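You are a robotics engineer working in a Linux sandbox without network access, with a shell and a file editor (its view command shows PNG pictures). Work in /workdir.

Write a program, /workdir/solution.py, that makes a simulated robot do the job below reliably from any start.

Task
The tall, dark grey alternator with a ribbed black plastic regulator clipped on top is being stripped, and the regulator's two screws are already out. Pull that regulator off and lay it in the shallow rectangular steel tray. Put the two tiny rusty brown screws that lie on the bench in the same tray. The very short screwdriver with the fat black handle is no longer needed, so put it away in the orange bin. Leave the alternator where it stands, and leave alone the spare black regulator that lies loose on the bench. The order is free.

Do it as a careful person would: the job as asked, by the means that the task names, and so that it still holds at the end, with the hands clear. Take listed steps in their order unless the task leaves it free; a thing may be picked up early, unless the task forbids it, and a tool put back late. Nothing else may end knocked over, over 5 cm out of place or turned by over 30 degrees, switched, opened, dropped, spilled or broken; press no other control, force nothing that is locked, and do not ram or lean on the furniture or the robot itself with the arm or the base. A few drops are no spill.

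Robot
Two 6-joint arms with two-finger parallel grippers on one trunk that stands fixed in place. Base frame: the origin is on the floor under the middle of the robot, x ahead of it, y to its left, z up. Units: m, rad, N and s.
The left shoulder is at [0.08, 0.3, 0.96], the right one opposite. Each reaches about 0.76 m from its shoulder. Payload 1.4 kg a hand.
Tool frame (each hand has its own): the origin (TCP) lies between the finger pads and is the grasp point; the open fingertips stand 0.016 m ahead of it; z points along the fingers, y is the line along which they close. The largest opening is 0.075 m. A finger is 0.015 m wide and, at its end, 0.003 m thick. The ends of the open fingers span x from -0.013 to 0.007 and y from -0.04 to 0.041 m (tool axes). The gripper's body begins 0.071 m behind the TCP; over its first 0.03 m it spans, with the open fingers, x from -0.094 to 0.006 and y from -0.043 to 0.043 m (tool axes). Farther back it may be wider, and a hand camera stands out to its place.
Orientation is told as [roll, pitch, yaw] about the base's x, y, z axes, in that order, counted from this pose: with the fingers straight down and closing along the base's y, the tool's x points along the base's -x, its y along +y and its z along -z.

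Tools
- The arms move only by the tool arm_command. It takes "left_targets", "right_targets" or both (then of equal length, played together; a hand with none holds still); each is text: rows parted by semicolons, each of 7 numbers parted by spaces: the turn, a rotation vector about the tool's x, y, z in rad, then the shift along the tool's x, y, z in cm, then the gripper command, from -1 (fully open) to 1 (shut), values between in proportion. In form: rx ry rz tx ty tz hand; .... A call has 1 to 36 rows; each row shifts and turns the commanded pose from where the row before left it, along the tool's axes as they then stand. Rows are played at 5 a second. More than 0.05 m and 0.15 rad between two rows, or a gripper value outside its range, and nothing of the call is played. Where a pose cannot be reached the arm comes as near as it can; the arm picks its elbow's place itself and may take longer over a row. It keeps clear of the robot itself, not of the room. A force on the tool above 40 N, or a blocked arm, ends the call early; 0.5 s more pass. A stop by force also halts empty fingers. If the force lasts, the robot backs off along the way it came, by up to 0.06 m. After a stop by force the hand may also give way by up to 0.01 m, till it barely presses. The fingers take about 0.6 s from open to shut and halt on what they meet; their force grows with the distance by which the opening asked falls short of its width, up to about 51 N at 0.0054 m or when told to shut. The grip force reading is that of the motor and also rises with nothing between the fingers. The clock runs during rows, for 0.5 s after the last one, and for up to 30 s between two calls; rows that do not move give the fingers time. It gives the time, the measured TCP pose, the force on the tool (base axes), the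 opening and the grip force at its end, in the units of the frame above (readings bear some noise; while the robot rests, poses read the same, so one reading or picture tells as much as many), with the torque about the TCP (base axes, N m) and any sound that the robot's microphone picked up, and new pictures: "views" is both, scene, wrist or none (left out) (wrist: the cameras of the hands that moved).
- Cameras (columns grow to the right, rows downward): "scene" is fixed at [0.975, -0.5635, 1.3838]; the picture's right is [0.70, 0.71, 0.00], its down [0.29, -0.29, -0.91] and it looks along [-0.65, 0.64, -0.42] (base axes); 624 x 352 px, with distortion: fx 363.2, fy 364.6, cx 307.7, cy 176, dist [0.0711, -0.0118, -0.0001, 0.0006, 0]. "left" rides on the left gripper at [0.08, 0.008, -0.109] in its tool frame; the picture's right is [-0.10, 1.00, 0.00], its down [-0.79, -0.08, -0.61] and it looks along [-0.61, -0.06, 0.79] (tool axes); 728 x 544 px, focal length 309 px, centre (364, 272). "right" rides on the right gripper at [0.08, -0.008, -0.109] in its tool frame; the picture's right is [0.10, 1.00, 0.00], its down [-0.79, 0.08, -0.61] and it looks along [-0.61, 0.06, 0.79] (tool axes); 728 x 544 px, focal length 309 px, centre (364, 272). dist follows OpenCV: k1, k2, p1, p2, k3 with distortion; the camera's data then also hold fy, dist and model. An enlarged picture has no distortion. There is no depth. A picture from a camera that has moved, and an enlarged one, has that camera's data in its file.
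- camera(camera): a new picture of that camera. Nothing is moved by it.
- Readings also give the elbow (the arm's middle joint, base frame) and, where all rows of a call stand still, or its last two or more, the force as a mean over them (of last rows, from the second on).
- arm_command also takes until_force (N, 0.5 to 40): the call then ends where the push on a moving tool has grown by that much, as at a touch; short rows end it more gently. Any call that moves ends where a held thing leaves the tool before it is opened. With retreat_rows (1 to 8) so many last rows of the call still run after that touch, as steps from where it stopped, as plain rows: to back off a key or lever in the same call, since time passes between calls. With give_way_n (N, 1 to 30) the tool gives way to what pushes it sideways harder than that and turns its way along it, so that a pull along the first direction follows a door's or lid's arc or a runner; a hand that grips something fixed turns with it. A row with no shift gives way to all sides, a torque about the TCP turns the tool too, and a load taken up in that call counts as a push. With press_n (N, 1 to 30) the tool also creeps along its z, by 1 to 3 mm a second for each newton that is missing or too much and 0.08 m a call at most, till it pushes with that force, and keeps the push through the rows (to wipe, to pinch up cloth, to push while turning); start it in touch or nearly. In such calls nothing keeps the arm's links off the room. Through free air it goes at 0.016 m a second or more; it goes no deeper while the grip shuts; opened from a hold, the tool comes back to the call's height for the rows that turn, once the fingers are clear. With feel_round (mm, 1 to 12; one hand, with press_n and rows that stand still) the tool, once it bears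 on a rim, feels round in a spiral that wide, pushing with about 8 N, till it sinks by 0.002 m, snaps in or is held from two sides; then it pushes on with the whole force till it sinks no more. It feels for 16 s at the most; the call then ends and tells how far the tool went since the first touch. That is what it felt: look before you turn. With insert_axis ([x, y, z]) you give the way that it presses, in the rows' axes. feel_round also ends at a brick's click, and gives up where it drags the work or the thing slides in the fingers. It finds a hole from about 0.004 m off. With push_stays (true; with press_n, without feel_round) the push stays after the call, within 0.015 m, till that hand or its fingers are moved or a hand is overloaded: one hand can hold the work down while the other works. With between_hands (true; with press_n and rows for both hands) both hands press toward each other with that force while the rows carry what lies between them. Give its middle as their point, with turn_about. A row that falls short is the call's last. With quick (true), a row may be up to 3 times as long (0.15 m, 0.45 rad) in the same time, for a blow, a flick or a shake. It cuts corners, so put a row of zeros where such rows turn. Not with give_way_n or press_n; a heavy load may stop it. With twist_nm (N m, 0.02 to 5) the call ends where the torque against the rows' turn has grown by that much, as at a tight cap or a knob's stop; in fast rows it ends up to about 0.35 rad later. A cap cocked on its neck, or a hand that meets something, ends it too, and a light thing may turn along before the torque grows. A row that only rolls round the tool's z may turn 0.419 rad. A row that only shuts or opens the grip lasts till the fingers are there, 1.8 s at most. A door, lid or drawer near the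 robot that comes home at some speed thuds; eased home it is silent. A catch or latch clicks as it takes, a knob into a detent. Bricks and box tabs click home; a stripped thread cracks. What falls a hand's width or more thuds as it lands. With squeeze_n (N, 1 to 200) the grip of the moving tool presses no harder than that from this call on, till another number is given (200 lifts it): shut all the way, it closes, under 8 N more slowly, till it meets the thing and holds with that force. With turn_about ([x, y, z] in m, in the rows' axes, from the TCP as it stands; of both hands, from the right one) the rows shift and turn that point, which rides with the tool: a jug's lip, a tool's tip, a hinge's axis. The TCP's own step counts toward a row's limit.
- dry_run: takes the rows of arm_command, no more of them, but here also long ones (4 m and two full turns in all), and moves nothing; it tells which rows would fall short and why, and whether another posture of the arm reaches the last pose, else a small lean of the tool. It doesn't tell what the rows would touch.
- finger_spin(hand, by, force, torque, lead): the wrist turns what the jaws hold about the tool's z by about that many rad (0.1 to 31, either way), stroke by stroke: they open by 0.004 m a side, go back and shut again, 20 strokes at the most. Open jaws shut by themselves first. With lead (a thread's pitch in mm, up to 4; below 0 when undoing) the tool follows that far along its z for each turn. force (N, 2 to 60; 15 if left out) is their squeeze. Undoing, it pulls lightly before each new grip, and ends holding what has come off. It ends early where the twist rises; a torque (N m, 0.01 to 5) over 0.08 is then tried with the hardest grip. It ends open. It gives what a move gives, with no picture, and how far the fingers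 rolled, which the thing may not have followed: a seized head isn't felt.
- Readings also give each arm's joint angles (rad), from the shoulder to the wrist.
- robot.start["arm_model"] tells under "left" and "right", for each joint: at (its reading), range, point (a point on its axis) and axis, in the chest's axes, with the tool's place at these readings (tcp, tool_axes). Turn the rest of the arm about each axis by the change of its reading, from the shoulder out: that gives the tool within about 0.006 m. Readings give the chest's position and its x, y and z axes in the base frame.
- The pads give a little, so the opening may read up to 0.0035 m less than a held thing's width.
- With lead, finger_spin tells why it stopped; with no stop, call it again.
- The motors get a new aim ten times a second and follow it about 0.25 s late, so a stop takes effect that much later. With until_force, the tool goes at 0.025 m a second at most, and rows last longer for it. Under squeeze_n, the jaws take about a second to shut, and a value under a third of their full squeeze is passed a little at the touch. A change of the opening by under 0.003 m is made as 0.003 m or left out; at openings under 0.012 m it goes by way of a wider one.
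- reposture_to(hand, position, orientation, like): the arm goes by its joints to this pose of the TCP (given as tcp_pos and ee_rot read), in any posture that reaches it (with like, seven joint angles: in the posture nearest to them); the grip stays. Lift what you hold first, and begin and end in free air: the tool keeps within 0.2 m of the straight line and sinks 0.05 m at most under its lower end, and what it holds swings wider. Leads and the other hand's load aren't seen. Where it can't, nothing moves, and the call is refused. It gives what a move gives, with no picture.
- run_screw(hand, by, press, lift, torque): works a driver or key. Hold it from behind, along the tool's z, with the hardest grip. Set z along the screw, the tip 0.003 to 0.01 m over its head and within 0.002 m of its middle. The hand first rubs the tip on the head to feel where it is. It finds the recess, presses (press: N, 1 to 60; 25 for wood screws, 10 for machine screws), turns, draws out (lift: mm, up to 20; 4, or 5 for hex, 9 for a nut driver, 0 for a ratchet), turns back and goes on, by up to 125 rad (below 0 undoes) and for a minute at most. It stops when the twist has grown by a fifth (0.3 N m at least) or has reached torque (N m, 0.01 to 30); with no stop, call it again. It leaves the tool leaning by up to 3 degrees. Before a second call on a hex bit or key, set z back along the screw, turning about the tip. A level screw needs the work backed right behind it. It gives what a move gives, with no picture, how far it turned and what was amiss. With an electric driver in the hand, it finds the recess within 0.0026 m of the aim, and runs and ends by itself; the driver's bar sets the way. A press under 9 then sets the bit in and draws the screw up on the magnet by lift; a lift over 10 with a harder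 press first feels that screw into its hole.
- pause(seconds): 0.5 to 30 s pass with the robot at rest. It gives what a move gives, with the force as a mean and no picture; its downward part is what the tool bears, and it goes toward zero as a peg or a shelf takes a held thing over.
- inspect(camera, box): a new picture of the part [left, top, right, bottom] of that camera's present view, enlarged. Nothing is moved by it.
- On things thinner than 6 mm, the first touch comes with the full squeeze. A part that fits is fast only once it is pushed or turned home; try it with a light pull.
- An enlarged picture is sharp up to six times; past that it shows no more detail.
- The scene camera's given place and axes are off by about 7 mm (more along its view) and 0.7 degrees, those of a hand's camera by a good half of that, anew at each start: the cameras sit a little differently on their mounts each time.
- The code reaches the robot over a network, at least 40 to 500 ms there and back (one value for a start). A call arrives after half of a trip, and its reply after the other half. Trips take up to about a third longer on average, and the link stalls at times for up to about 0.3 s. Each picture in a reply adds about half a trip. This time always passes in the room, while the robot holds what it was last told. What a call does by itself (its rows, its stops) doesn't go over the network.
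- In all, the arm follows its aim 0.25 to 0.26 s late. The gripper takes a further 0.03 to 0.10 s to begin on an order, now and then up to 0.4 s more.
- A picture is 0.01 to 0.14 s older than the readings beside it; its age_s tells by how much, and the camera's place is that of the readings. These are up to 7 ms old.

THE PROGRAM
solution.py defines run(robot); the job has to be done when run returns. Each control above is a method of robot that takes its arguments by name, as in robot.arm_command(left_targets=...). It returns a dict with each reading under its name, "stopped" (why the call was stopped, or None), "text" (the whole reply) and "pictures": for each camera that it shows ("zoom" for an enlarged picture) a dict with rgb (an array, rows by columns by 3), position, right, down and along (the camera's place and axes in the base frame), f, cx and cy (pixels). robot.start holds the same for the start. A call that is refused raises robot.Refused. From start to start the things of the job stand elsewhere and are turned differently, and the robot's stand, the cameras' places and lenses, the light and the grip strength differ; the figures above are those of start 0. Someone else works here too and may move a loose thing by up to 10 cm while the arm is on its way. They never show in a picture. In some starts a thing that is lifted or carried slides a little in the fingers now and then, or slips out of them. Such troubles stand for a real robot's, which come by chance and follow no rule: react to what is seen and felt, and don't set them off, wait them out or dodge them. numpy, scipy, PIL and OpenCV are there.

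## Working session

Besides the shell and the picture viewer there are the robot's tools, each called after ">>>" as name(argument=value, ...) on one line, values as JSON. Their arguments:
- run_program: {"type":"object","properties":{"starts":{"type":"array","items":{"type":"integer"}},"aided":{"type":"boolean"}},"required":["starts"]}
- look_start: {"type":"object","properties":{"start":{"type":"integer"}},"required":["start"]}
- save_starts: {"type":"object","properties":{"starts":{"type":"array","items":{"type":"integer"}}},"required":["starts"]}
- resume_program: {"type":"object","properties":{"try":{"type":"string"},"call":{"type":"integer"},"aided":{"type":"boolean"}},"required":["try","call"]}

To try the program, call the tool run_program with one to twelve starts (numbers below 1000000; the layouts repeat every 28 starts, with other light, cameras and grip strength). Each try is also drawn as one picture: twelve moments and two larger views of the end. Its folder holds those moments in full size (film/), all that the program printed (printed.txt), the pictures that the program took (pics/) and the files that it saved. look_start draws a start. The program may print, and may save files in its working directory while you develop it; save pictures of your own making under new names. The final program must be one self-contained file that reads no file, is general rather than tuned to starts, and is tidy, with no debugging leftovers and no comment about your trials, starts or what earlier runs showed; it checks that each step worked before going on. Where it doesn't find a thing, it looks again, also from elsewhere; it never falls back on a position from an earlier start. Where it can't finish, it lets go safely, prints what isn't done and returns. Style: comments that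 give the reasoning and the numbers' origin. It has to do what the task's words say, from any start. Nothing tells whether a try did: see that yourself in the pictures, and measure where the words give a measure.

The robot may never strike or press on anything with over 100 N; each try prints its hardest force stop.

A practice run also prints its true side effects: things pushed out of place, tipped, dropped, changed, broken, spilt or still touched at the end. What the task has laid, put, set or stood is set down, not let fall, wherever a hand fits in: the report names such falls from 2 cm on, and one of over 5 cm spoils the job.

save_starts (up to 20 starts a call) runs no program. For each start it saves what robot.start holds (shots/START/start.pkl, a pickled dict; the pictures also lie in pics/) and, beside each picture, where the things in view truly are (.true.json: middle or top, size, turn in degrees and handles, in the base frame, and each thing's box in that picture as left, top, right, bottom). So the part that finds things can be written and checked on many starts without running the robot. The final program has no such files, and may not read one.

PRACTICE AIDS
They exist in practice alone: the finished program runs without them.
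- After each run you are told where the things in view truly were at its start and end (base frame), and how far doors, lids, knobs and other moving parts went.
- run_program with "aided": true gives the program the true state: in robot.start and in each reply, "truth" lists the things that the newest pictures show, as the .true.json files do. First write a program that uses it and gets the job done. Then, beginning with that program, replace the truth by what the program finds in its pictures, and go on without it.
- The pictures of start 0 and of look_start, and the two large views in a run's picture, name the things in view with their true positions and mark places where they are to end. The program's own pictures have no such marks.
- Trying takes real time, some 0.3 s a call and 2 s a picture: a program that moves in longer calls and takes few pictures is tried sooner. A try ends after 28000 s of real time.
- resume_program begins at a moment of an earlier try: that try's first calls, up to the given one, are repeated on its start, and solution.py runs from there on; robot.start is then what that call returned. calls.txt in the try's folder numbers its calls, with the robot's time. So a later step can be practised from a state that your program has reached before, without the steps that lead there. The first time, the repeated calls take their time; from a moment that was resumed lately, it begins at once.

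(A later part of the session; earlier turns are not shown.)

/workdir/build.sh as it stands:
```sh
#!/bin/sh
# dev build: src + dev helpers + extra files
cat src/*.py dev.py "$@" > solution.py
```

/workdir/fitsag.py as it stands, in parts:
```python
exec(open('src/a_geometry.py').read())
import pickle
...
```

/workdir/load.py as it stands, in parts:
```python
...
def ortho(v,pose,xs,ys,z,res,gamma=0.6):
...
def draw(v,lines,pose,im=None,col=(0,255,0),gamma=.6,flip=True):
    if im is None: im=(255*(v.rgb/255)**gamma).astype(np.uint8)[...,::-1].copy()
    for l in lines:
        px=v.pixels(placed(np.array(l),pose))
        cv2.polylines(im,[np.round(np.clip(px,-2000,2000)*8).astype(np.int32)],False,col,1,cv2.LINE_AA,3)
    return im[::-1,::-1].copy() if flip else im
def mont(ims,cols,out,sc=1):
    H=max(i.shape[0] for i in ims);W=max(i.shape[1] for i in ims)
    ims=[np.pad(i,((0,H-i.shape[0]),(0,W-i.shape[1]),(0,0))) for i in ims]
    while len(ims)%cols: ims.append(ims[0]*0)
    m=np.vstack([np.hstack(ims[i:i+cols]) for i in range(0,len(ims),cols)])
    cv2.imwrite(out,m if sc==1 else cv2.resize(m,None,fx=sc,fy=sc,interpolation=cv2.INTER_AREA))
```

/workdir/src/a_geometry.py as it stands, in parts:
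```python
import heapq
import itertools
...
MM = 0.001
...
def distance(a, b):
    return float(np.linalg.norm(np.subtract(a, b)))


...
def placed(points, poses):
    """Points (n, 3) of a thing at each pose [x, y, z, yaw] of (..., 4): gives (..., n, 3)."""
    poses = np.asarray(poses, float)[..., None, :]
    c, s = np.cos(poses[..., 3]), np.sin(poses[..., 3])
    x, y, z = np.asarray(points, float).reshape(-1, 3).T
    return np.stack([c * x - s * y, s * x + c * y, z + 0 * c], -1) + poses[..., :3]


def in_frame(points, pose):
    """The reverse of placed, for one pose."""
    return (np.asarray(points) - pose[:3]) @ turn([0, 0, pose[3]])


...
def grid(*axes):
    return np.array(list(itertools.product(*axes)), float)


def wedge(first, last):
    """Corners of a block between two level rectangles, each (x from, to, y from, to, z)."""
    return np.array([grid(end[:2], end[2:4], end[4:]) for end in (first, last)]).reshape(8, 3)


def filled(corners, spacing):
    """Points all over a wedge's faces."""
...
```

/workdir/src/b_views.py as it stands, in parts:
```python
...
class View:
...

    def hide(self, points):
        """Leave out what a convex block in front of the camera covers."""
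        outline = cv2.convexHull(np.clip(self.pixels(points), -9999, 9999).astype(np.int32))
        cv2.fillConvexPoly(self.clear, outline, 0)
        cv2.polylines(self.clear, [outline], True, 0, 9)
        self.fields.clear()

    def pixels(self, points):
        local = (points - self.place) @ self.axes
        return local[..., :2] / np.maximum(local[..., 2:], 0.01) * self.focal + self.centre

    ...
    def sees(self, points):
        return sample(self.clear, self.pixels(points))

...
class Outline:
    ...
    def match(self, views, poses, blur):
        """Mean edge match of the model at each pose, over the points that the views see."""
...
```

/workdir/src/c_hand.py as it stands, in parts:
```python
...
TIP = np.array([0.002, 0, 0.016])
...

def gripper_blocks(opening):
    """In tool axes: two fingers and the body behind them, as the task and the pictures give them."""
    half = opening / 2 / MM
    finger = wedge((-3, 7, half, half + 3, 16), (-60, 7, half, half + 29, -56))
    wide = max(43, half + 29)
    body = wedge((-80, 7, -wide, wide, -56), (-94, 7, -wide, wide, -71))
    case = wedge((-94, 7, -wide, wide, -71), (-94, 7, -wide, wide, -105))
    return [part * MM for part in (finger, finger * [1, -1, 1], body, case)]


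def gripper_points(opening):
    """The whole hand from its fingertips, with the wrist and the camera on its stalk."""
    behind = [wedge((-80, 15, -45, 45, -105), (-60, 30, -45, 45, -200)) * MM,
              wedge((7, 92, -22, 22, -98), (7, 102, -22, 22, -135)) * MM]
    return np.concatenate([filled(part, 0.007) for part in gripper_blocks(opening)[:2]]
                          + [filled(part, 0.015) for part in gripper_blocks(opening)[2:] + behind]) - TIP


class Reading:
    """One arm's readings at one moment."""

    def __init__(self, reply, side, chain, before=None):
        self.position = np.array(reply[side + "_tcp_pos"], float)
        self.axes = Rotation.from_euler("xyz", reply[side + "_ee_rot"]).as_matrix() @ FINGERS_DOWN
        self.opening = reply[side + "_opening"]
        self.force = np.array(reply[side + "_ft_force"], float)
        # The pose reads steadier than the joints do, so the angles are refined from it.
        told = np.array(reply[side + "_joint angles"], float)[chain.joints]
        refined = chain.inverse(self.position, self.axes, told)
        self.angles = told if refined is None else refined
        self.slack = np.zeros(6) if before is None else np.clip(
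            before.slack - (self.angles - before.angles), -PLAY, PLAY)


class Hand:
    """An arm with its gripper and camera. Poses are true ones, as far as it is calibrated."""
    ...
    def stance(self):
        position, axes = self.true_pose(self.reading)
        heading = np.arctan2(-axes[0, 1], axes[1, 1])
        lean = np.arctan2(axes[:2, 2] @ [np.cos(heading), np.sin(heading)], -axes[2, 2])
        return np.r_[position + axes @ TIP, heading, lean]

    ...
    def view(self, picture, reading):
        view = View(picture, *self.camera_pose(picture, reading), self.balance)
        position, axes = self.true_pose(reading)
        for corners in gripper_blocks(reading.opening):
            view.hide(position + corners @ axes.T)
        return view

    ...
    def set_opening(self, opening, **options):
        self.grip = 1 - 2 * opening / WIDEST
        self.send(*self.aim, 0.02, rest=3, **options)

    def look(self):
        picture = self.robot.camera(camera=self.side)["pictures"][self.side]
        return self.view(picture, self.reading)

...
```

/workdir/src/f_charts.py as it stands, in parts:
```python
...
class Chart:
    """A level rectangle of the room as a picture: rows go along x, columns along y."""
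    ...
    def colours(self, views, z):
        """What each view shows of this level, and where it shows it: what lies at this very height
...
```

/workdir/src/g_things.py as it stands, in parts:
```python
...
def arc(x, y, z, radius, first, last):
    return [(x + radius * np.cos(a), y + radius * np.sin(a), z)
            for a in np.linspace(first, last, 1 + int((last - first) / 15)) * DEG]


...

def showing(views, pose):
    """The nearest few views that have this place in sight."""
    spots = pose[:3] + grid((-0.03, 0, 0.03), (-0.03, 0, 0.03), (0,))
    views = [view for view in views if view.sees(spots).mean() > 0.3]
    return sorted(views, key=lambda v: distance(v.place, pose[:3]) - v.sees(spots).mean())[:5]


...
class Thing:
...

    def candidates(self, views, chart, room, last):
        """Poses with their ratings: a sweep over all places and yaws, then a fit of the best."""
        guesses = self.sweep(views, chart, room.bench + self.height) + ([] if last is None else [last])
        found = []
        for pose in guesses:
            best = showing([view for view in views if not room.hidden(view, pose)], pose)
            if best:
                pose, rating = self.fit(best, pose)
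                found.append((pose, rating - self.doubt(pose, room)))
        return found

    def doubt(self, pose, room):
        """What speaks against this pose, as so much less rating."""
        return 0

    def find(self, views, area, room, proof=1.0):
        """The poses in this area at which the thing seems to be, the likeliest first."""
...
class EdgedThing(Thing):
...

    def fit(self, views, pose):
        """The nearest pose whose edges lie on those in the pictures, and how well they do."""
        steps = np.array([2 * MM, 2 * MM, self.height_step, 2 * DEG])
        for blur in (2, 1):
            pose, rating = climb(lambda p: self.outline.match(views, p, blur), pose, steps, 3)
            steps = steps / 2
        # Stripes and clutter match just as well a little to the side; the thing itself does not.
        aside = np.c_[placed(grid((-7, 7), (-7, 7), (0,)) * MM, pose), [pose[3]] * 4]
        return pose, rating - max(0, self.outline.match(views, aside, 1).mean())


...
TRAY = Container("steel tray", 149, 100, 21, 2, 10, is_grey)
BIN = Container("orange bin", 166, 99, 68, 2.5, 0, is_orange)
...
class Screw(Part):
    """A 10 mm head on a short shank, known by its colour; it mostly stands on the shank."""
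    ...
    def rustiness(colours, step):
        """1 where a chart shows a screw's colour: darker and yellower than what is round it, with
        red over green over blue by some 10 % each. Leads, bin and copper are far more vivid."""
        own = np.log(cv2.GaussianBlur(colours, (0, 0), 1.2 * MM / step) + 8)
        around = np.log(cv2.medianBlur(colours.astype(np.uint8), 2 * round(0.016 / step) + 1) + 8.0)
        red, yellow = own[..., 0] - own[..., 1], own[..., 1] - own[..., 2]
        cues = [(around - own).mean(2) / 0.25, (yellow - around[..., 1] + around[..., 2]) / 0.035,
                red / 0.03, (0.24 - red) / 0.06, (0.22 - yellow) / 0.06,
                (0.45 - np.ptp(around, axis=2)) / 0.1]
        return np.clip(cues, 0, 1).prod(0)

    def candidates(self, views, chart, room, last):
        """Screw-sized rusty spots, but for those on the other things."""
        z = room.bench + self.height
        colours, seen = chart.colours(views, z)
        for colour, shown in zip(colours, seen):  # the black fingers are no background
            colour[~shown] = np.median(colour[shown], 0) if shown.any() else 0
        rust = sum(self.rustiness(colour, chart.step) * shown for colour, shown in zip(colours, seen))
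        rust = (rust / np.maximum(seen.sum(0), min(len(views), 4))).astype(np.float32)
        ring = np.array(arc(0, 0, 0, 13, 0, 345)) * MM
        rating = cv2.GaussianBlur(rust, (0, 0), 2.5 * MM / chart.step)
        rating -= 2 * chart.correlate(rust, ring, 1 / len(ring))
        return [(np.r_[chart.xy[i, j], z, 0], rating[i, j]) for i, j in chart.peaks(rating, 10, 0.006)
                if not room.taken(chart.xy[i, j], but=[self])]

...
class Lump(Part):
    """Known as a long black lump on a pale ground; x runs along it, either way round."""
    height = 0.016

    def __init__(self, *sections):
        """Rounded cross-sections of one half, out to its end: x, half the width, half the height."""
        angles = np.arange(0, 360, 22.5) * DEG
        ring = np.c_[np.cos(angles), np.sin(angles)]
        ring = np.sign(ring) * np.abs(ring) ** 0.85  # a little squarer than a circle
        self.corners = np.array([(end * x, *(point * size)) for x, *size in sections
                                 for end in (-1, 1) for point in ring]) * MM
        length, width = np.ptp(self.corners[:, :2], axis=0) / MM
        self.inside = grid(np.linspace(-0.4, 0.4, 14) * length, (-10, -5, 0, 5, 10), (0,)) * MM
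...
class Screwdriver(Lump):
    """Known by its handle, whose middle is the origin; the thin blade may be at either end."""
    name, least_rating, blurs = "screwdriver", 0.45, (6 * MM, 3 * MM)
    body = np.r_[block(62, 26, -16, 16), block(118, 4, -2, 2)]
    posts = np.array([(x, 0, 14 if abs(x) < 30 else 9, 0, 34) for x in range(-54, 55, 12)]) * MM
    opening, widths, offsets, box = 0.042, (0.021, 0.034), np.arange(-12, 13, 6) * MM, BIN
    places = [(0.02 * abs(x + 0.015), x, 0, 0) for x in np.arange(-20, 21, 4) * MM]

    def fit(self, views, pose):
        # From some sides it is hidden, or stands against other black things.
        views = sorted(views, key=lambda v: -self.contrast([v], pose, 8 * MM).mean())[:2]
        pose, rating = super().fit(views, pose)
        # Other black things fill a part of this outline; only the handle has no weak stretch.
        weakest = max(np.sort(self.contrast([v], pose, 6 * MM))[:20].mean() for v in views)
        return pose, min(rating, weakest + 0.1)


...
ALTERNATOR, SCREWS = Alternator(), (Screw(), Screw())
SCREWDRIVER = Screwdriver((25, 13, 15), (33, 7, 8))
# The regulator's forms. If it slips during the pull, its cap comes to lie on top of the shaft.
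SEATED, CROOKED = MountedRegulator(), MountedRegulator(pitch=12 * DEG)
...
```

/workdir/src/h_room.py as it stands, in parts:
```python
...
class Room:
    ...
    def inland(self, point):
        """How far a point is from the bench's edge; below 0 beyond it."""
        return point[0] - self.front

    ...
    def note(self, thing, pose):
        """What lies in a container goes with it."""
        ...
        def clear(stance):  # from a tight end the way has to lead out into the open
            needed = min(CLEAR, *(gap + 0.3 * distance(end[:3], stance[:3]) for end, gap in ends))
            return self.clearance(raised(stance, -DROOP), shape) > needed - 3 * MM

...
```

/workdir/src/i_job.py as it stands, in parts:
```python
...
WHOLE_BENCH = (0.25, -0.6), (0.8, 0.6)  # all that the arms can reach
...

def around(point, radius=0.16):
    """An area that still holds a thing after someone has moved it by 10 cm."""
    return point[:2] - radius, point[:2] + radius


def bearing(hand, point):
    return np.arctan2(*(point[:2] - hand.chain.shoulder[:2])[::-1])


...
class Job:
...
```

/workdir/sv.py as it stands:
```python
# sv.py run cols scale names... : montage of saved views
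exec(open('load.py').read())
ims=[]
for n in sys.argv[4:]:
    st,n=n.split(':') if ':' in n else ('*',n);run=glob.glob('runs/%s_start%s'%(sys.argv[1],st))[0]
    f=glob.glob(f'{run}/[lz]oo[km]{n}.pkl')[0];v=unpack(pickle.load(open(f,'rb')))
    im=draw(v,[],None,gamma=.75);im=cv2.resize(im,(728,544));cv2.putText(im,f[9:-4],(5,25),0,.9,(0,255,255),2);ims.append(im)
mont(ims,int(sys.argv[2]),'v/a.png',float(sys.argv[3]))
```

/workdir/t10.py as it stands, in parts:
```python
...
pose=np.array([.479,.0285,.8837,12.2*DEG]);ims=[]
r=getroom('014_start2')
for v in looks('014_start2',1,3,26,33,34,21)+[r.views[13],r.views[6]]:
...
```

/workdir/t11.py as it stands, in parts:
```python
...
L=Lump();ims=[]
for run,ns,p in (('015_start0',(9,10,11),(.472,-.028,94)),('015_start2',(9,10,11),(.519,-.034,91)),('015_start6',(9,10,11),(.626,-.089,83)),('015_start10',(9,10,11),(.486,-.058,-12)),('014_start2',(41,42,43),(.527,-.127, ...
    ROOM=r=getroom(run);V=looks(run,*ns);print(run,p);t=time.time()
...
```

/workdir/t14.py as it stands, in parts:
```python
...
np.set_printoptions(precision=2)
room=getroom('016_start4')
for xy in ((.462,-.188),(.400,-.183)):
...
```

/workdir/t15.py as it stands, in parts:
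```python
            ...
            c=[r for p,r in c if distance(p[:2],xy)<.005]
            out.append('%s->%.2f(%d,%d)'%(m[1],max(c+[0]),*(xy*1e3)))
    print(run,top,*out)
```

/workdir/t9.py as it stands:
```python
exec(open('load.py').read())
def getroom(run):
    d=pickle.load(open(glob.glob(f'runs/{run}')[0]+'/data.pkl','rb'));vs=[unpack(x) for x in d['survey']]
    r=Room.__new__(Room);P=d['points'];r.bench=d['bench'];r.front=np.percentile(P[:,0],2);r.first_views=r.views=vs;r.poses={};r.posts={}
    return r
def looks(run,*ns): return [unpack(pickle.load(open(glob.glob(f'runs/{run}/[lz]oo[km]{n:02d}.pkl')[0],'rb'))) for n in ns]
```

```bash
cd /workdir && cat > t16.py <<'E'
exec(open('t9.py').read())
log=lambda *a:None
def mk(r0,rs,y0):
    def rustiness(colours, step):
        own = np.log(cv2.GaussianBlur(colours, (0, 0), 1.2 * MM / step) + 8)
        around = np.log(cv2.medianBlur(colours.astype(np.uint8), 2 * round(0.016 / step) + 1) + 8.0)
        red, yellow = own[..., 0] - own[..., 1], own[..., 1] - own[..., 2]
        cues = [(around - own).mean(2) / 0.25, (yellow - around[..., 1] + around[..., 2]) / y0,
                (red+r0) / rs, (0.24 - red) / 0.06, (0.22 - yellow) / 0.06,
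                (0.45 - np.ptp(around, axis=2)) / 0.1]
        return np.clip(cues, 0, 1).prod(0)
    return staticmethod(rustiness)
V=[(0,.03,.035),(.01,.03,.035),(.02,.04,.035),(.02,.03,.035)]
for run in ['014_start2','014_start3','014_start4','015_start0','015_start1','015_start5','015_start6','015_start10','016_start4','016_start7','016_start13']:
    room=getroom(run);out=[]
    for t in (TRAY,BIN,SEATED): room.note(t,t.find(room.views,WHOLE_BENCH,room,.7)[0])
    for v in V:
        Screw.rustiness=mk(*v)
        c=SCREWS[0].candidates(room.views,Chart((.36,-.45),(.7,.35),MM),room,None)
        c=[(p,r) for p,r in c if room.inland(p)>-.015]
        out.append(' '.join('%.2f'%r for p,r in c[:3]))
    print(run,' | '.join(out),flush=True)
room=getroom('016_start4');vs=looks('016_start4',7,8,9)
for v in vs: v.rgb=np.clip(v.rgb*(255/242),0,255).astype(np.uint8)
for v in V:
    Screw.rustiness=mk(*v);print([round(float(r),2) for p,r in SCREWS[0].candidates(vs,Chart(*around(np.r_[.46,-.19]),MM),room,None)[:4]])
E
time python3 t16.py
```

```text
014_start2 0.88 0.80 0.53 | 0.89 0.80 0.56 | 0.89 0.80 0.57 | 0.89 0.80 0.57
014_start3 0.84 0.79 0.29 | 0.86 0.81 0.29 | 0.86 0.81 0.29 | 0.87 0.82 0.29
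014_start4 0.79 0.66 0.36 | 0.82 0.67 0.48 | 0.83 0.68 0.49 | 0.84 0.68 0.52
015_start0 0.88 0.86 0.32 | 0.89 0.86 0.33 | 0.89 0.86 0.33 | 0.89 0.86 0.33
015_start1 0.86 0.72 0.34 | 0.87 0.73 0.33 | 0.87 0.73 0.33 | 0.88 0.73 0.33
015_start5 0.87 0.49 0.41 | 0.89 0.49 0.42 | 0.89 0.49 0.42 | 0.90 0.49 0.42
015_start6 0.81 0.51 0.32 | 0.83 0.52 0.32 | 0.83 0.53 0.32 | 0.83 0.53 0.32
015_start10 0.80 0.39 0.31 | 0.84 0.41 0.32 | 0.85 0.41 0.31 | 0.86 0.42 0.31
016_start4 0.72 0.56 0.31 | 0.76 0.59 0.42 | 0.78 0.60 0.45 | 0.80 0.61 0.50
016_start7 0.79 0.74 0.29 | 0.78 0.74 0.30 | 0.78 0.74 0.30 | 0.78 0.73 0.30
016_start13 0.89 0.84 0.37 | 0.90 0.84 0.37 | 0.90 0.84 0.37 | 0.90 0.84 0.37
[0.67, 0.52, 0.07, 0.07]
[0.72, 0.62, 0.08, 0.07]
[0.73, 0.66, 0.08, 0.08]
[0.75, 0.7, 0.08, 0.08]
real	2m29.651s
user	2m29.052s
sys	0m1.200s
```

```bash
cd /workdir && sed -i 's|                red / 0.03, (0.24|                (red + 0.01) / 0.03, (0.24|' src/g_things.py && cat > t16.py <<'E'
exec(open('t9.py').read())
log=lambda *a:None
ims=[]
for run,ks in [('014_start2',[2]),('015_start5',[1,2]),('015_start6',[1]),('015_start10',[1]),('016_start4',[1,2])]:
    room=getroom(run);out=[]
    for t in (TRAY,BIN,SEATED): room.note(t,t.find(room.views,WHOLE_BENCH,room,.7)[0])
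    c=SCREWS[0].candidates(room.views,Chart((.36,-.45),(.7,.35),MM),room,None)
    c=[(p,r) for p,r in c if room.inland(p)>-.015]
    for k in ks:
        p,r=c[k];print(run,k,p*1e3,r,room.inland(p)*1e3)
        vs=sorted([v for v in room.views if v.sees(p[None,:3])[0]>.5 and distance(v.place,p[:3])<.46],key=lambda v:distance(v.place,p[:3]))
        print([ '%.2f'%Screw.rustiness(Chart(*around(p,.04),MM).colours([v],p[2])[0][0],MM)[38:43,38:43].mean() for v in vs])
        ims+=[ortho(v,p,(-30,30),(-30,30),0,.4,1) for v in (vs*3)[:8]]
mont(ims,8,'v/a.png')
E
python3 t16.py
```

```text
014_start2 2 [577.  232.  891.7   0. ] 0.56356245 190.56296255676375
['0.84', '0.89', '0.95', '0.86', '0.23']
015_start5 1 [ 463.  -149.   884.3    0. ] 0.4894207 22.720230106172522
['0.89', '0.97', '0.73', '0.65', '0.48', '0.59', '0.38', '0.42', '0.36']
015_start5 2 [ 511.  -384.   884.3    0. ] 0.4157045 70.72023010617256
['0.97', '0.94', '0.51']
015_start6 1 [ 507.  -113.   884.3    0. ] 0.5246439 16.80601096403189
['0.86', '0.91', '0.59', '0.86', '0.77', '0.56', '0.85', '0.68', '0.44', '0.36', '0.54']
015_start10 1 [413. -64. 885.   0.] 0.40778375 20.04815352430156
['0.47', '0.85', '0.92', '0.64', '0.34', '0.25', '0.57', '0.12']
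016_start4 1 [ 400.  -183.   889.1    0. ] 0.5916335 10.174234259561764
['0.99', '1.00', '0.72', '0.55', '0.00']
016_start4 2 [583.  188.  889.1   0. ] 0.4198797 193.17423425956193
['0.71', '0.80', '0.70', '0.72', '0.48', '0.26']
```

View /workdir/v/a.png

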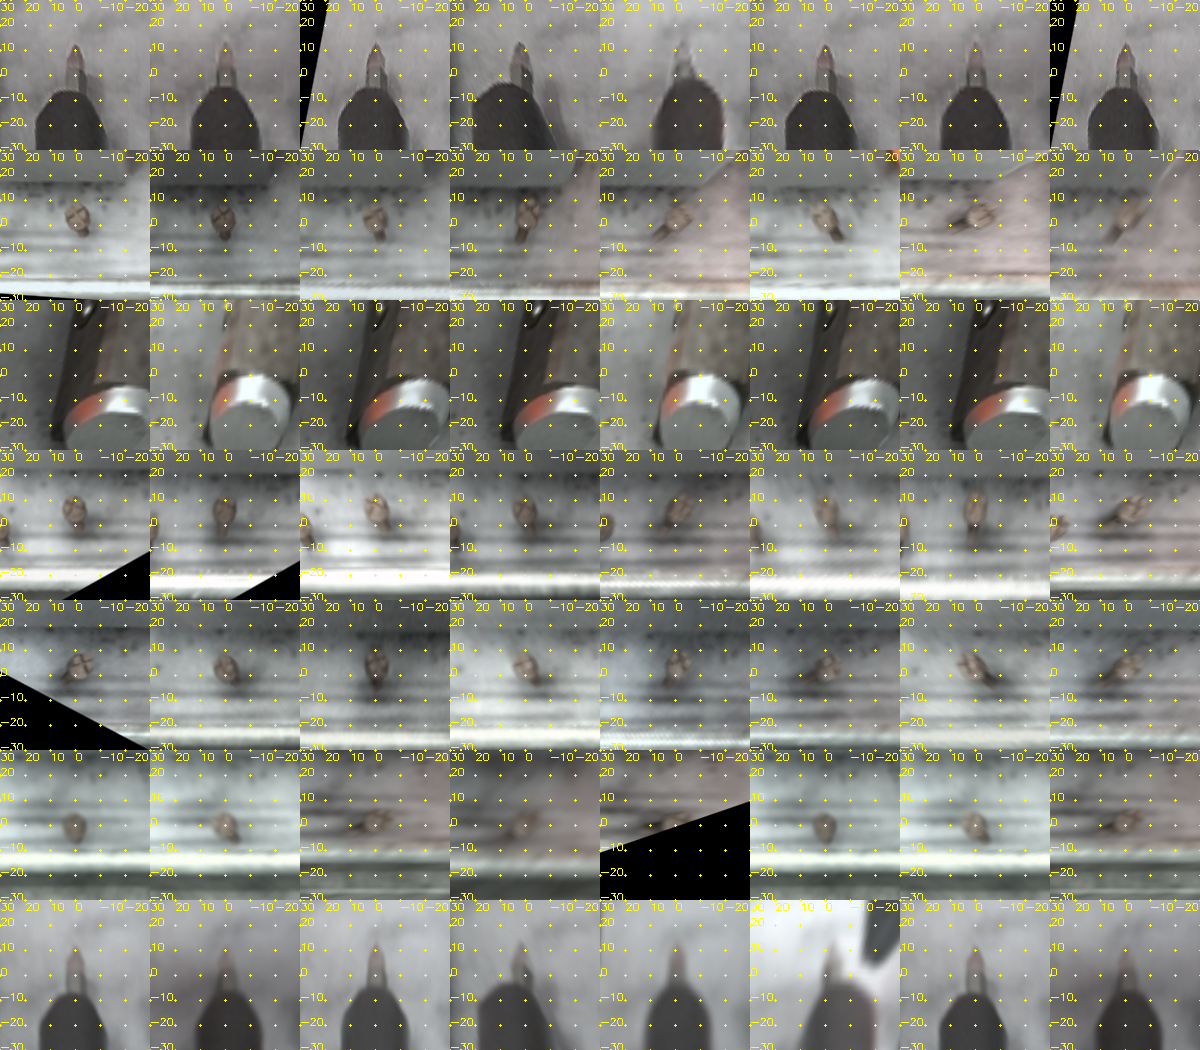

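```bash
cd /workdir && python3 - <<'E'
p='src/g_things.py';s=open(p).read()
old=s[s.index("        rust = sum(self.rustiness"):s.index("        ring = np.array(arc(0, 0, 0, 13")]
new='''        ranges = [np.linalg.norm(chart.xy - view.place[:2], axis=2) for view in views]
        seen &= np.where(seen, ranges, np.inf).argsort(0).argsort(0) < 4  # the four nearest views
        rust = sum(self.rustiness(colour, chart.step) * shown for colour, shown in zip(colours, seen))
        rust = (rust / min(len(views), 4)).astype(np.float32)
'''
s=s.replace(old,new);open(p,'w').write(s)
E
cat > t16.py <<'E'
exec(open('t9.py').read())
log=lambda *a:None
for run in ['014_start2','014_start3','014_start4','015_start0','015_start1','015_start5','015_start6','015_start10','016_start4','016_start7','016_start13']:
    room=getroom(run);out=[]
    for t in (TRAY,BIN,SEATED,SCREWDRIVER): room.note(t,t.find(room.views,WHOLE_BENCH,room,.7)[0])
    t0=time.time();c=SCREWS[0].candidates(room.views,Chart(*WHOLE_BENCH,MM),room,None)
    c=[(p,r) for p,r in c if room.inland(p)>-.015]
    print(run,' '.join('%.2f(%d,%d)'%(r,*(p[:2]*1e3)) for p,r in c[:4]),'%.1fs'%(time.time()-t0),flush=True)
E
python3 t16.py; python3 sv.py 016 3 0.6 7:39 7:40 7:41 7:49 7:50 7:51
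```

```text
014_start2 0.89(415,-54) 0.77(396,-168) 0.50(640,-160) 0.47(574,-78) 3.3s
014_start3 0.89(504,-32) 0.88(519,0) 0.31(584,-339) 0.27(538,-329) 3.3s
014_start4 0.79(403,-116) 0.76(401,-182) 0.37(450,-431) 0.36(482,-437) 3.1s
015_start0 0.90(464,-61) 0.89(454,-23) 0.41(636,-71) 0.29(552,-394) 3.1s
015_start1 0.86(457,-164) 0.86(455,-72) 0.32(546,-394) 0.32(511,-386) 3.0s
015_start5 0.89(456,-65) 0.64(463,-149) 0.43(633,-69) 0.41(511,-383) 3.3s
015_start6 0.91(505,-81) 0.73(509,-113) 0.35(572,-178) 0.27(507,451) 3.4s
015_start10 0.84(402,40) 0.58(413,-64) 0.32(485,-337) 0.28(501,-341) 3.3s
016_start4 0.71(402,-115) 0.66(400,-182) 0.31(500,-444) 0.25(482,-437) 3.6s
016_start7 0.89(498,-115) 0.87(497,-83) 0.30(555,330) 0.28(568,-376) 3.6s
016_start13 0.90(448,-107) 0.90(444,-5) 0.37(502,-332) 0.36(514,-374) 3.4s
```

View /workdir/v/a.png

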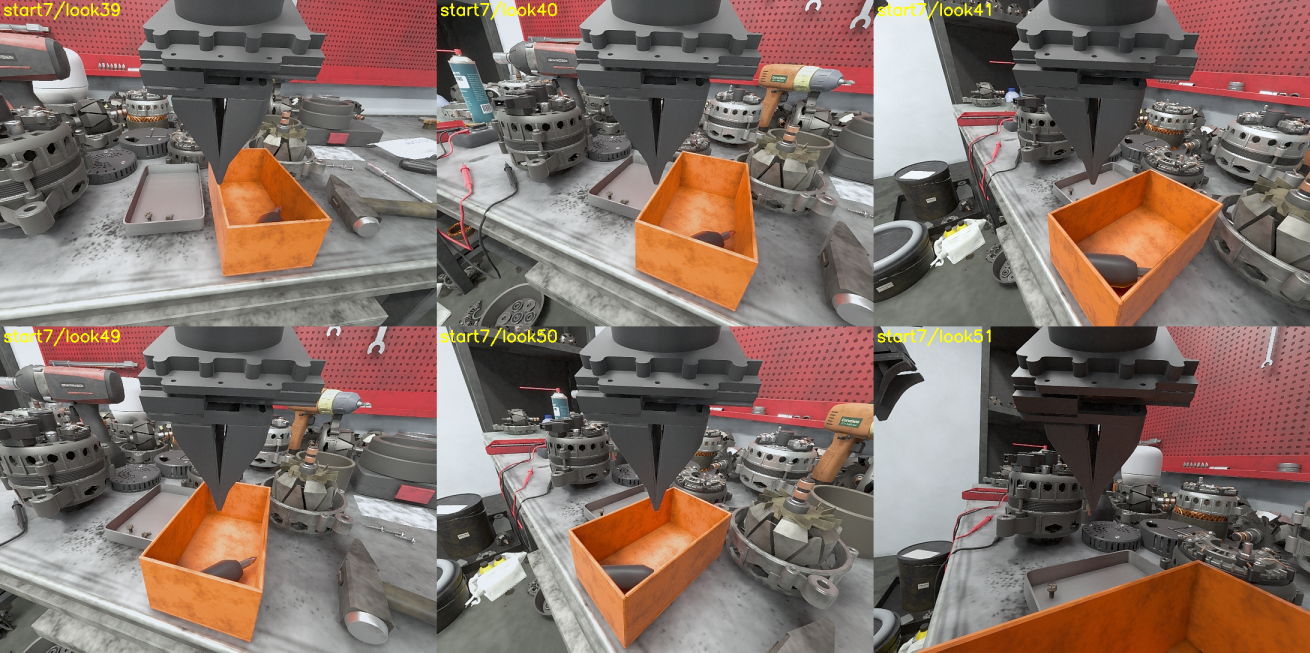

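```bash
cd /workdir && grep -n -e 'find orange' runs/016_start7/log.txt | tail -8 | cut -c1-80; ls runs/016_start7 | grep -v -e look -e zoom; cat > t17.py <<'E'
exec(open('t9.py').read())
room=getroom('016_start7')
for t in (TRAY,BIN,SEATED): room.note(t,t.find(room.views,WHOLE_BENCH,room,.7)[0])
def hide_walls(self,view,pose):
    half=self.size/2;cam=in_frame(view.place,pose)
    for axis in (0,1):
        if abs(cam[axis])>half[axis]:
            spans=[(-h,h) for h in half]+[(-self.height,0)];spans[axis]=(np.sign(cam[axis])*half[axis],)
            view.hide(placed(grid(*spans),pose))
ims=[]
for ns in ((39,40,41),(49,50,51)):
    vs=looks('016_start7',*ns);p=room.poses[BIN]
    SCREWDRIVER.find(vs,around(p),room)
    for v in vs: hide_walls(BIN,v,p)
    f=SCREWDRIVER.find(vs,around(p),room,.1)
    for v in vs:
        v.rgb=(v.rgb*(.5+.5*v.clear[...,None])).astype(np.uint8)
        im=draw(v,[SCREWDRIVER.corners[cv2.convexHull(v.pixels(placed(SCREWDRIVER.corners,f[0])).astype(np.float32),returnPoints=False)[:,0]]] if f else [],f[0] if f else None)
        ims.append(im[220:,150:600])
mont(ims,3,'v/a.png')
E
python3 t17.py
```

```text
513:  find orange bin 3 0.63 [ 584 -197  947] -0 | 0.63 [ 584 -197  947] -0 | 0.
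526:  find orange bin 3 0.65 [ 584 -198  947] 0 | 0.65 [ 584 -198  947] 0 | 0.25
561:  find orange bin 3 0.55 [ 584 -197  947] -0 | 0.55 [ 584 -197  947] -0 | 0.
573:  find orange bin 3 0.66 [ 584 -198  947] -0 | 0.66 [ 584 -198  947] -0 | 0.
610:  find orange bin 3 0.64 [ 583 -198  947] 0 | 0.64 [ 583 -198  947] 0 | 0.26
645:  find orange bin 3 0.57 [ 586 -197  947] -0 | 0.57 [ 586 -197  947] -0 | 0.
657:  find orange bin 3 0.69 [ 583 -198  947] 0 | 0.69 [ 583 -198  947] 0 | 0.28
694:  find orange bin 3 0.54 [ 583 -197  947] -0 | 0.54 [ 583 -197  947] -0 | 0.
calls.txt
data.pkl
film
film.png
log.txt
pics
printed.txt
solution.py
  find steel tray 14 0.44 [604 -73 900] 0 | 0.24 [576 -73 900] -0 | 0.23 [617 -73 900] 0
  find orange bin 14 0.40 [ 585 -197  947] 0 | 0.20 [ 521 -196  947] -0 | 0.20 [ 632 -197  947] -0
  find regulator on the alternator 14 0.26 [ 581   85 1020] 12 | 0.06 [ 669  -78 1021] -1 | 0.05 [ 701 -252 1019] -25
  find screwdriver 3 0.23 [ 644 -312  895] -90 | 0.19 [ 578 -326  895] -12 | 0.19 [ 570 -325  895] -11
  find screwdriver 3 0.23 [ 644 -312  895] -90 | 0.19 [ 578 -326  895] -12 | 0.19 [ 570 -325  895] -11
  find screwdriver 3 0.21 [ 670 -145  895] 43 | 0.17 [ 644 -313  895] -90 | 0.11 [ 558 -127  895] 90
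  find screwdriver 3 0.21 [ 670 -145  895] 43 | 0.17 [ 644 -313  895] -90 | 0.12 [ 540 -103  895] 74
```

View /workdir/v/a.png

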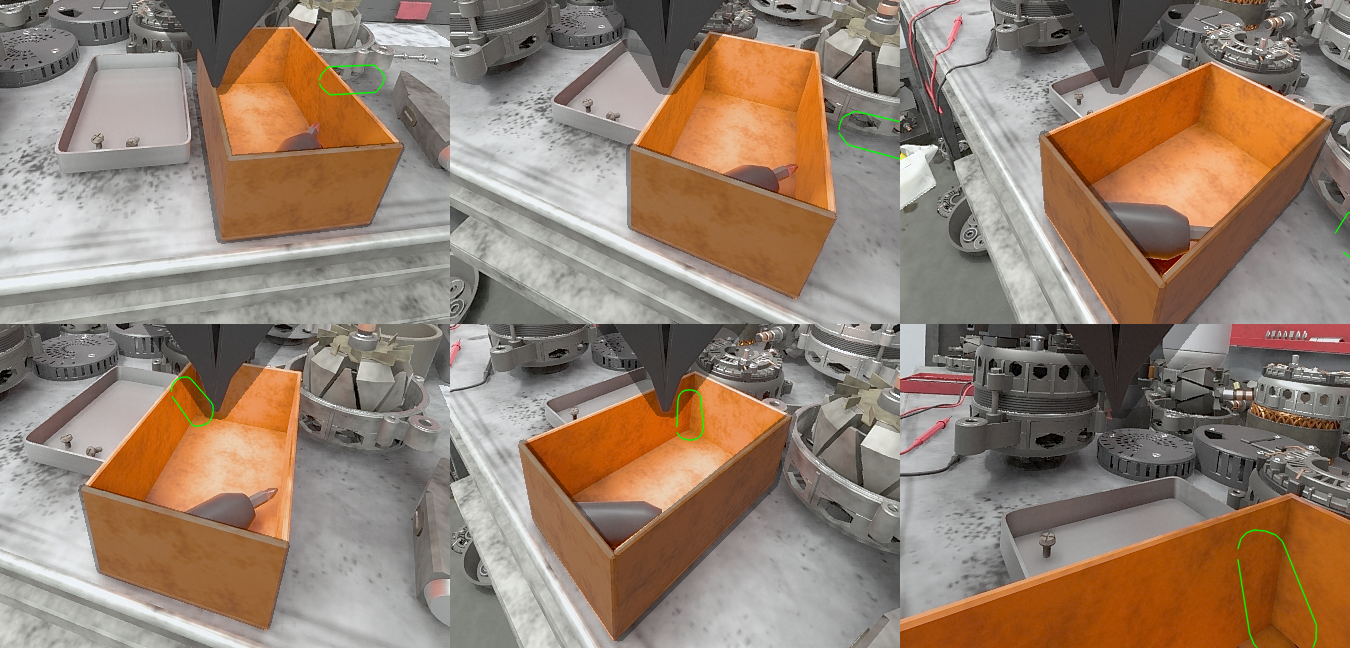

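```bash
cd /workdir && python3 - <<'E'
p='src/a_geometry.py';s=open(p).read();s=s.replace("import heapq","import copy\nimport heapq");open(p,'w').write(s)
p='src/b_views.py';s=open(p).read()
old=s[s.index("    def hide(self, points):"):s.index("    def pixels(self")]
new='''    def covered(self, points, margin):
        """1 where a convex block in front of the camera shows; margin: 1 widens, 0 narrows it."""
        outline = cv2.convexHull(np.clip(self.pixels(points), -9999, 9999).astype(np.int32))
        mask = cv2.fillConvexPoly(np.zeros_like(self.clear), outline, 1)
        return cv2.polylines(mask, [outline], True, margin, 9)

    def through(self, window, grey):
        """The same view, but with another picture and only what shows through this window."""
        part = copy.copy(self)
        part.rgb, part.grey, part.fields = np.dstack([grey] * 3), grey, {}
        part.clear = self.clear * self.covered(window, 0)
        return part

'''
s=s.replace(old,new);open(p,'w').write(s)
p='src/c_hand.py';s=open(p).read()
s=s.replace("            view.hide(position + corners @ axes.T)\n","            view.clear *= 1 - view.covered(position + corners @ axes.T, 1)\n");open(p,'w').write(s)
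p='src/g_things.py';s=open(p).read()
s=s.replace('''    def fit(self, views, pose):
        # From some sides it is hidden''','''    def candidates(self, views, chart, room, last):
        """In the bin it is half hidden, and not darker so much as less orange than the ground."""
        found = super().candidates(views, chart, room, last)
        if BIN in room.poses:
            mouth = placed(BIN.outline.points, room.poses[BIN])
            inside = [view.through(mouth, np.maximum(view.rgb @ np.float32([1.5, 0, -1.5]), 0))
                      for view in views if view.sees(mouth).mean() > 0.5]
            if inside:
                chart = Chart(*around(room.poses[BIN], 0.15), chart.step)
                found += super().candidates(inside, chart, room, last)
        return found

    def fit(self, views, pose):
        # From some sides it is hidden''')
open(p,'w').write(s)
p='src/i_job.py';s=open(p).read()
a=s.index("def around(");b=s.index("def bearing(")
fn=s[a:b];s=s[:a]+s[b:];open(p,'w').write(s)
p='src/g_things.py';s=open(p).read()
s=s.replace("def showing(views",fn+"def showing(views");open(p,'w').write(s)
E
grep -n "hide(" src/*.py
cat > t17.py <<'E'
exec(open('t9.py').read())
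room=getroom('016_start7')
for t in (TRAY,BIN,SEATED): room.note(t,t.find(room.views,WHOLE_BENCH,room,.7)[0])
ims=[]
for ns in ((39,40,41),(49,50,51)):
    vs=looks('016_start7',*ns);p=room.poses[BIN];t0=time.time()
    f=SCREWDRIVER.find(vs,around(p),room,.1);print(time.time()-t0)
    for v in vs:
        v=v.through(placed(BIN.outline.points,p),np.maximum(v.rgb @ np.float32([1.5, 0, -1.5]), 0))
        v.rgb=np.clip(v.rgb*(.5+.5*v.clear[...,None]),0,255).astype(np.uint8)
        im=draw(v,[SCREWDRIVER.corners[cv2.convexHull(v.pixels(placed(SCREWDRIVER.corners,f[0])).astype(np.float32),returnPoints=False)[:,0]]] if f else [],f[0] if f else None,gamma=1)
        ims.append(im[220:,150:600])
mont(ims,3,'v/a.png',.8)
E
python3 t17.py
```

```text
  find steel tray 14 0.44 [604 -73 900] 0 | 0.24 [576 -73 900] -0 | 0.23 [617 -73 900] 0
  find orange bin 14 0.40 [ 585 -197  947] 0 | 0.20 [ 521 -196  947] -0 | 0.20 [ 632 -197  947] -0
  find regulator on the alternator 14 0.26 [ 581   85 1020] 12 | 0.06 [ 669  -78 1021] -1 | 0.05 [ 701 -252 1019] -25
  find screwdriver 3 0.23 [ 644 -312  895] -90 | 0.22 [ 533 -202  895] -42 | 0.19 [ 578 -326  895] -12
1.3005270957946777
  find screwdriver 3 0.21 [ 670 -145  895] 43 | 0.17 [ 644 -313  895] -90 | 0.15 [ 628 -226  895] -83
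1.4060161113739014
```

View /workdir/v/a.png

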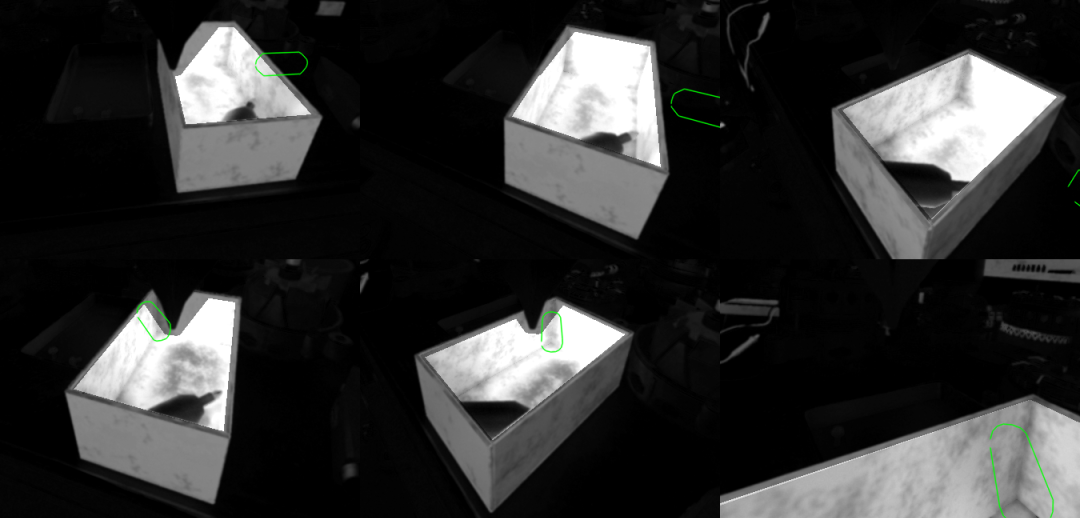

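```bash
cd /workdir && python3 - <<'E'
p='src/g_things.py';s=open(p).read()
s=s.replace("found += super().candidates(inside, chart, room, last)","found += HANDLE.candidates(inside, chart, room, last)")
s=s.replace('''    height = 0.016

    def __init__(self, *sections):''','''    height, blurs = 0.016, (6 * MM, 3 * MM)

    def __init__(self, *sections):''')
s=s.replace('name, least_rating, blurs = "screwdriver", 0.45, (6 * MM, 3 * MM)','name, least_rating = "screwdriver", 0.45')
s=s.replace("SCREWDRIVER = Screwdriver((25, 13, 15), (33, 7, 8))","HANDLE, SCREWDRIVER = (kind((25, 13, 15), (33, 7, 8)) for kind in (Lump, Screwdriver))")
open(p,'w').write(s)
E
cat >> t17.py <<'E'
print('empty / nominal')
import re
for run in ('016_start13','016_start4','014_start3','016_start7'):
    room=getroom(run);ls=[];log=lambda *a:None
    for t in (TRAY,BIN,SEATED): room.note(t,t.find(room.views,WHOLE_BENCH,room,.7)[0])
    log=print;n=0
    for l in open(f'runs/{run}/log.txt'):
        m=re.match(r'\s+look(\d+)',l)
        if m: ls.append(int(m[1]))
        if re.match(r'\s+find screwdriver 3',l) and n<3:
            n+=1;vs=looks(run,*ls[-3:]);print(run,ls[-3:],l[:60].strip());room.poses.pop(SCREWDRIVER,None)
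            for pose in BIN.find(vs,around(room.poses[BIN],.2),room,1.6)[:1] if 0 else []: room.note(BIN,pose)
            SCREWDRIVER.find(vs,around(room.poses[BIN]),room)
E
python3 t17.py
```

```text
  find steel tray 14 0.44 [604 -73 900] 0 | 0.24 [576 -73 900] -0 | 0.23 [617 -73 900] 0
  find orange bin 14 0.40 [ 585 -197  947] 0 | 0.20 [ 521 -196  947] -0 | 0.20 [ 632 -197  947] -0
  find regulator on the alternator 14 0.26 [ 581   85 1020] 12 | 0.06 [ 669  -78 1021] -1 | 0.05 [ 701 -252 1019] -25
  find screwdriver 3 0.76 [ 532 -204  895] -46 | 0.23 [ 644 -312  895] -90 | 0.19 [ 578 -326  895] -12
1.4045839309692383
  find screwdriver 3 0.84 [ 534 -202  895] -43 | 0.25 [ 523 -180  895] -64 | 0.21 [ 670 -145  895] 43
1.4285001754760742
empty / nominal
016_start13 [19, 20, 21] find screwdriver 3 1.11 [574 289 899] 0 | 1.11 [574 289 89
  find screwdriver 3 
016_start13 [24, 25, 26] find screwdriver 3 0.94 [457   4 899] 1 | 0.85 [458   6 89
  find screwdriver 3 0.26 [ 660 -129  899] -78 | 0.23 [663 -98 899] 68 | 0.20 [ 659 -113  899] -89
016_start13 [29, 30, 31] find screwdriver 3 0.74 [ 512 -198  899] -1 | 0.74 [ 512 -
  find screwdriver 3 0.75 [ 503 -196  899] -1 | 0.45 [ 513 -198  899] -1 | 0.19 [ 572 -330  899] 8
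016_start4 [91, 92, 93] find screwdriver 3 1.02 [527 188 897] 0 | 1.01 [527 188 89
  find screwdriver 3 
016_start4 [96, 97, 98] find screwdriver 3 1.05 [411 -89 897] -7 | 1.04 [412 -89 8
  find screwdriver 3 0.32 [ 620 -234  897] -89 | 0.14 [ 498 -229  897] 0 | 0.09 [ 561 -338  897] -40
016_start4 [100, 101, 102] find screwdriver 3 1.00 [412 -88 897] -6 | 1.00 [411 -87 8
  find screwdriver 3 0.33 [ 620 -234  897] -87 | 0.08 [ 498 -230  897] 0 | 0.08 [ 512 -229  897] 0
014_start3 [19, 20, 21] find screwdriver 3 0.64 [627.5 284.8 891.1] 0.0 | 0.64 [62
  find screwdriver 3 
014_start3 [24, 25, 26] find screwdriver 3 0.40 [519.1   2.6 891.1] -9.0 | 0.28 [5
  find screwdriver 3 0.33 [ 717 -134  891] -90 | 0.19 [ 717 -115  891] 84 | 0.18 [ 717 -119  891] 82
014_start3 [27, 28, 29] find screwdriver 3 0.39 [519.1   2.6 891.1] -9.0 | 0.39 [5
  find screwdriver 3 0.22 [ 717 -115  891] 85 | 0.20 [ 587 -133  891] 1 | 0.20 [ 717 -113  891] 85
016_start7 [30, 31, 32] find screwdriver 3 1.03 [626 290 895] 1 | 1.03 [626 290 89
  find screwdriver 3 
016_start7 [35, 36, 37] find screwdriver 3 0.95 [513  -2 895] 9 | 0.95 [514  -2 89
  find screwdriver 3 0.28 [544 -99 895] -89 | 0.10 [ 711 -112  895] -89 | 0.06 [ 619 -110  895] 83
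016_start7 [39, 40, 41] find screwdriver 3 0.16 [544 -86 895] -85 | 0.14 [648 -50
  find screwdriver 3 0.76 [ 532 -204  895] -46 | 0.23 [ 644 -312  895] -90 | 0.19 [ 578 -326  895] -12
```

View /workdir/v/a.png

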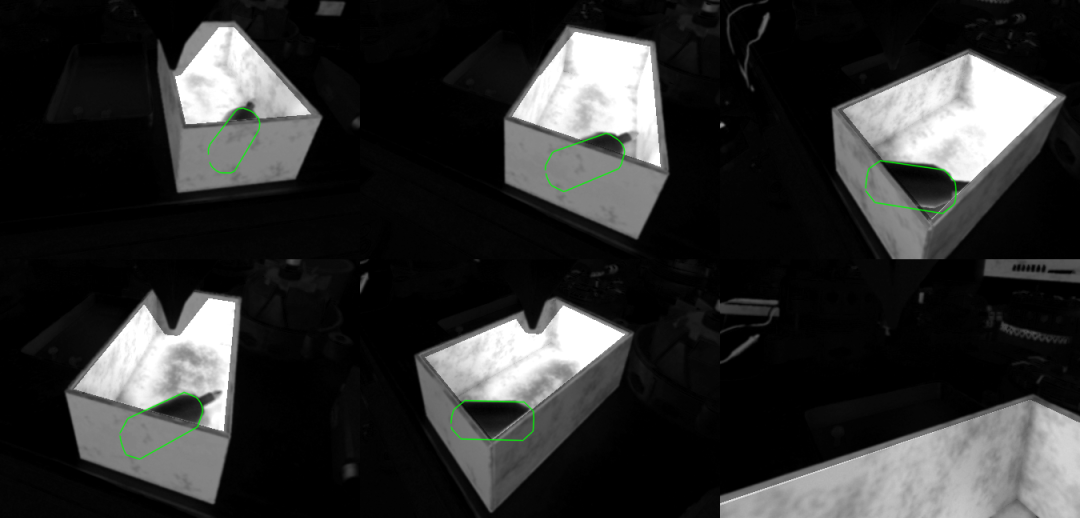

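```bash
cd /workdir && python3 - <<'E'
p='src/c_hand.py';s=open(p).read()
old=s[s.index("def gripper_blocks"):s.index("class Reading")]
new='''def gripper_blocks(opening):
    """In tool axes: the fingers, which thicken ever faster, and the body behind them, as the task
    and the pictures give them."""
    half = opening / 2 / MM
    sections = [(back, 7, half, half + thick, z)
                for back, thick, z in ((-3, 3, 16), (-32, 11, -20), (-60, 27, -56))]
    fingers = [wedge(*pair) * [1, side, 1] for pair in zip(sections, sections[1:]) for side in (1, -1)]
    wide = max(43, half + 29)
    body = wedge((-80, 7, -wide, wide, -56), (-94, 7, -wide, wide, -71))
    case = wedge((-94, 7, -wide, wide, -71), (-94, 7, -wide, wide, -105))
    return [part * MM for part in (*fingers, body, case)]


def gripper_points(opening):
    """The whole hand from its fingertips, with the wrist and the camera on its stalk."""
    blocks = gripper_blocks(opening) + [
        wedge((-80, 15, -45, 45, -105), (-60, 30, -45, 45, -200)) * MM,
        wedge((7, 92, -22, 22, -98), (7, 102, -22, 22, -135)) * MM]
    return np.concatenate([filled(part, 0.007 if part[:, 2].max() > -0.05 else 0.015)
                           for part in blocks]) - TIP


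'''
s=s.replace(old,new);open(p,'w').write(s)
E
cat > exp_slip.py <<'E'

# dev: plan.txt lines "name side at_mm [only]" -> let go of that load after so many mm of carrying
def _slip():
    lines=open('/workdir/plan.txt').read().strip().split('\n');open('/workdir/plan.txt','w').write('\n'.join(lines[1:]))
    plan=lines[0].split();print('PLAN',plan);log('PLAN',plan)
    if not plan or plan[0]=='none': return
    name,side,at=plan[0],plan[1],float(plan[2])*MM
    mv=Hand.move;done=[0]
    def move(self,stance,speed=0.12,**o):
        if self.load is not None and self.load.part.name==name and self.side==side and done[0]>=0:
            d=distance(self.stance[:3],stance[:3])
            if done[0]+d>at:
                r=mv(self,self.stance+(stance-self.stance)*(at-done[0])/d,speed,**o);done[0]=-1
                print('DROP at',self.stance[:3]*1e3);log('DROP at',self.stance[:3]*1e3)
                self.set_opening(min(self.reading.opening+.012,.075));self.robot.pause(seconds=.5)
                return {**r,'stopped':'dev drop'}
            done[0]+=d
        return mv(self,stance,speed,**o)
    Hand.move=move
    if len(plan)>3:
        pa=Job.put_away
        Job.put_away=lambda s,p:pa(s,p) if p.name==name else None
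_run=run
def run(robot): _slip();_run(robot)
E
printf 'screwdriver right 290\nscrewdriver right 290\nregulator right 25 only\nregulator right 130 only\n' > plan.txt; ./build.sh exp_slip.py && python3 dry.py 2 | tail -12
```

```text
   step right [ 512.2 -128.7  936.     0.5   46. ] [0. 0. 0.] 40.0 [-0.3  0.3  0.7]
   step right [ 512.2 -128.7  936.     0.5   46. ] [0. 0. 0.] 50.0 [-0.3  0.3  0.7]
== regulator
  stance right (array([ 467. , -122.9, 1005.4,   -8.9,   20. ]), 'room 65.8')
   step right [ 467.  -122.9 1005.4   -8.9   20. ] [0. 0. 0.] 50.0 [-0.3  0.3  0.7]
  stance right (array([ 469.1, -142.3, 1005.4,   21.1,   20. ]), 'room 61.4')
   step right [ 469.1 -142.3 1005.4   21.1   20. ] [0. 0. 0.] 50.0 [-0.3  0.3  0.7]
  stance right (array([ 480.5, -158. , 1005.4,   51.1,   20. ]), 'room 56.9')
   step right [ 480.5 -158.  1005.4   51.1   20. ] [0. 0. 0.] 50.0 [-0.3  0.3  0.7]
None
time 3.5
   step right [ 350. -300. 1070.    0.   22.] [0. 0. 0.] 50.0 [-0.3  0.3  0.7]
```

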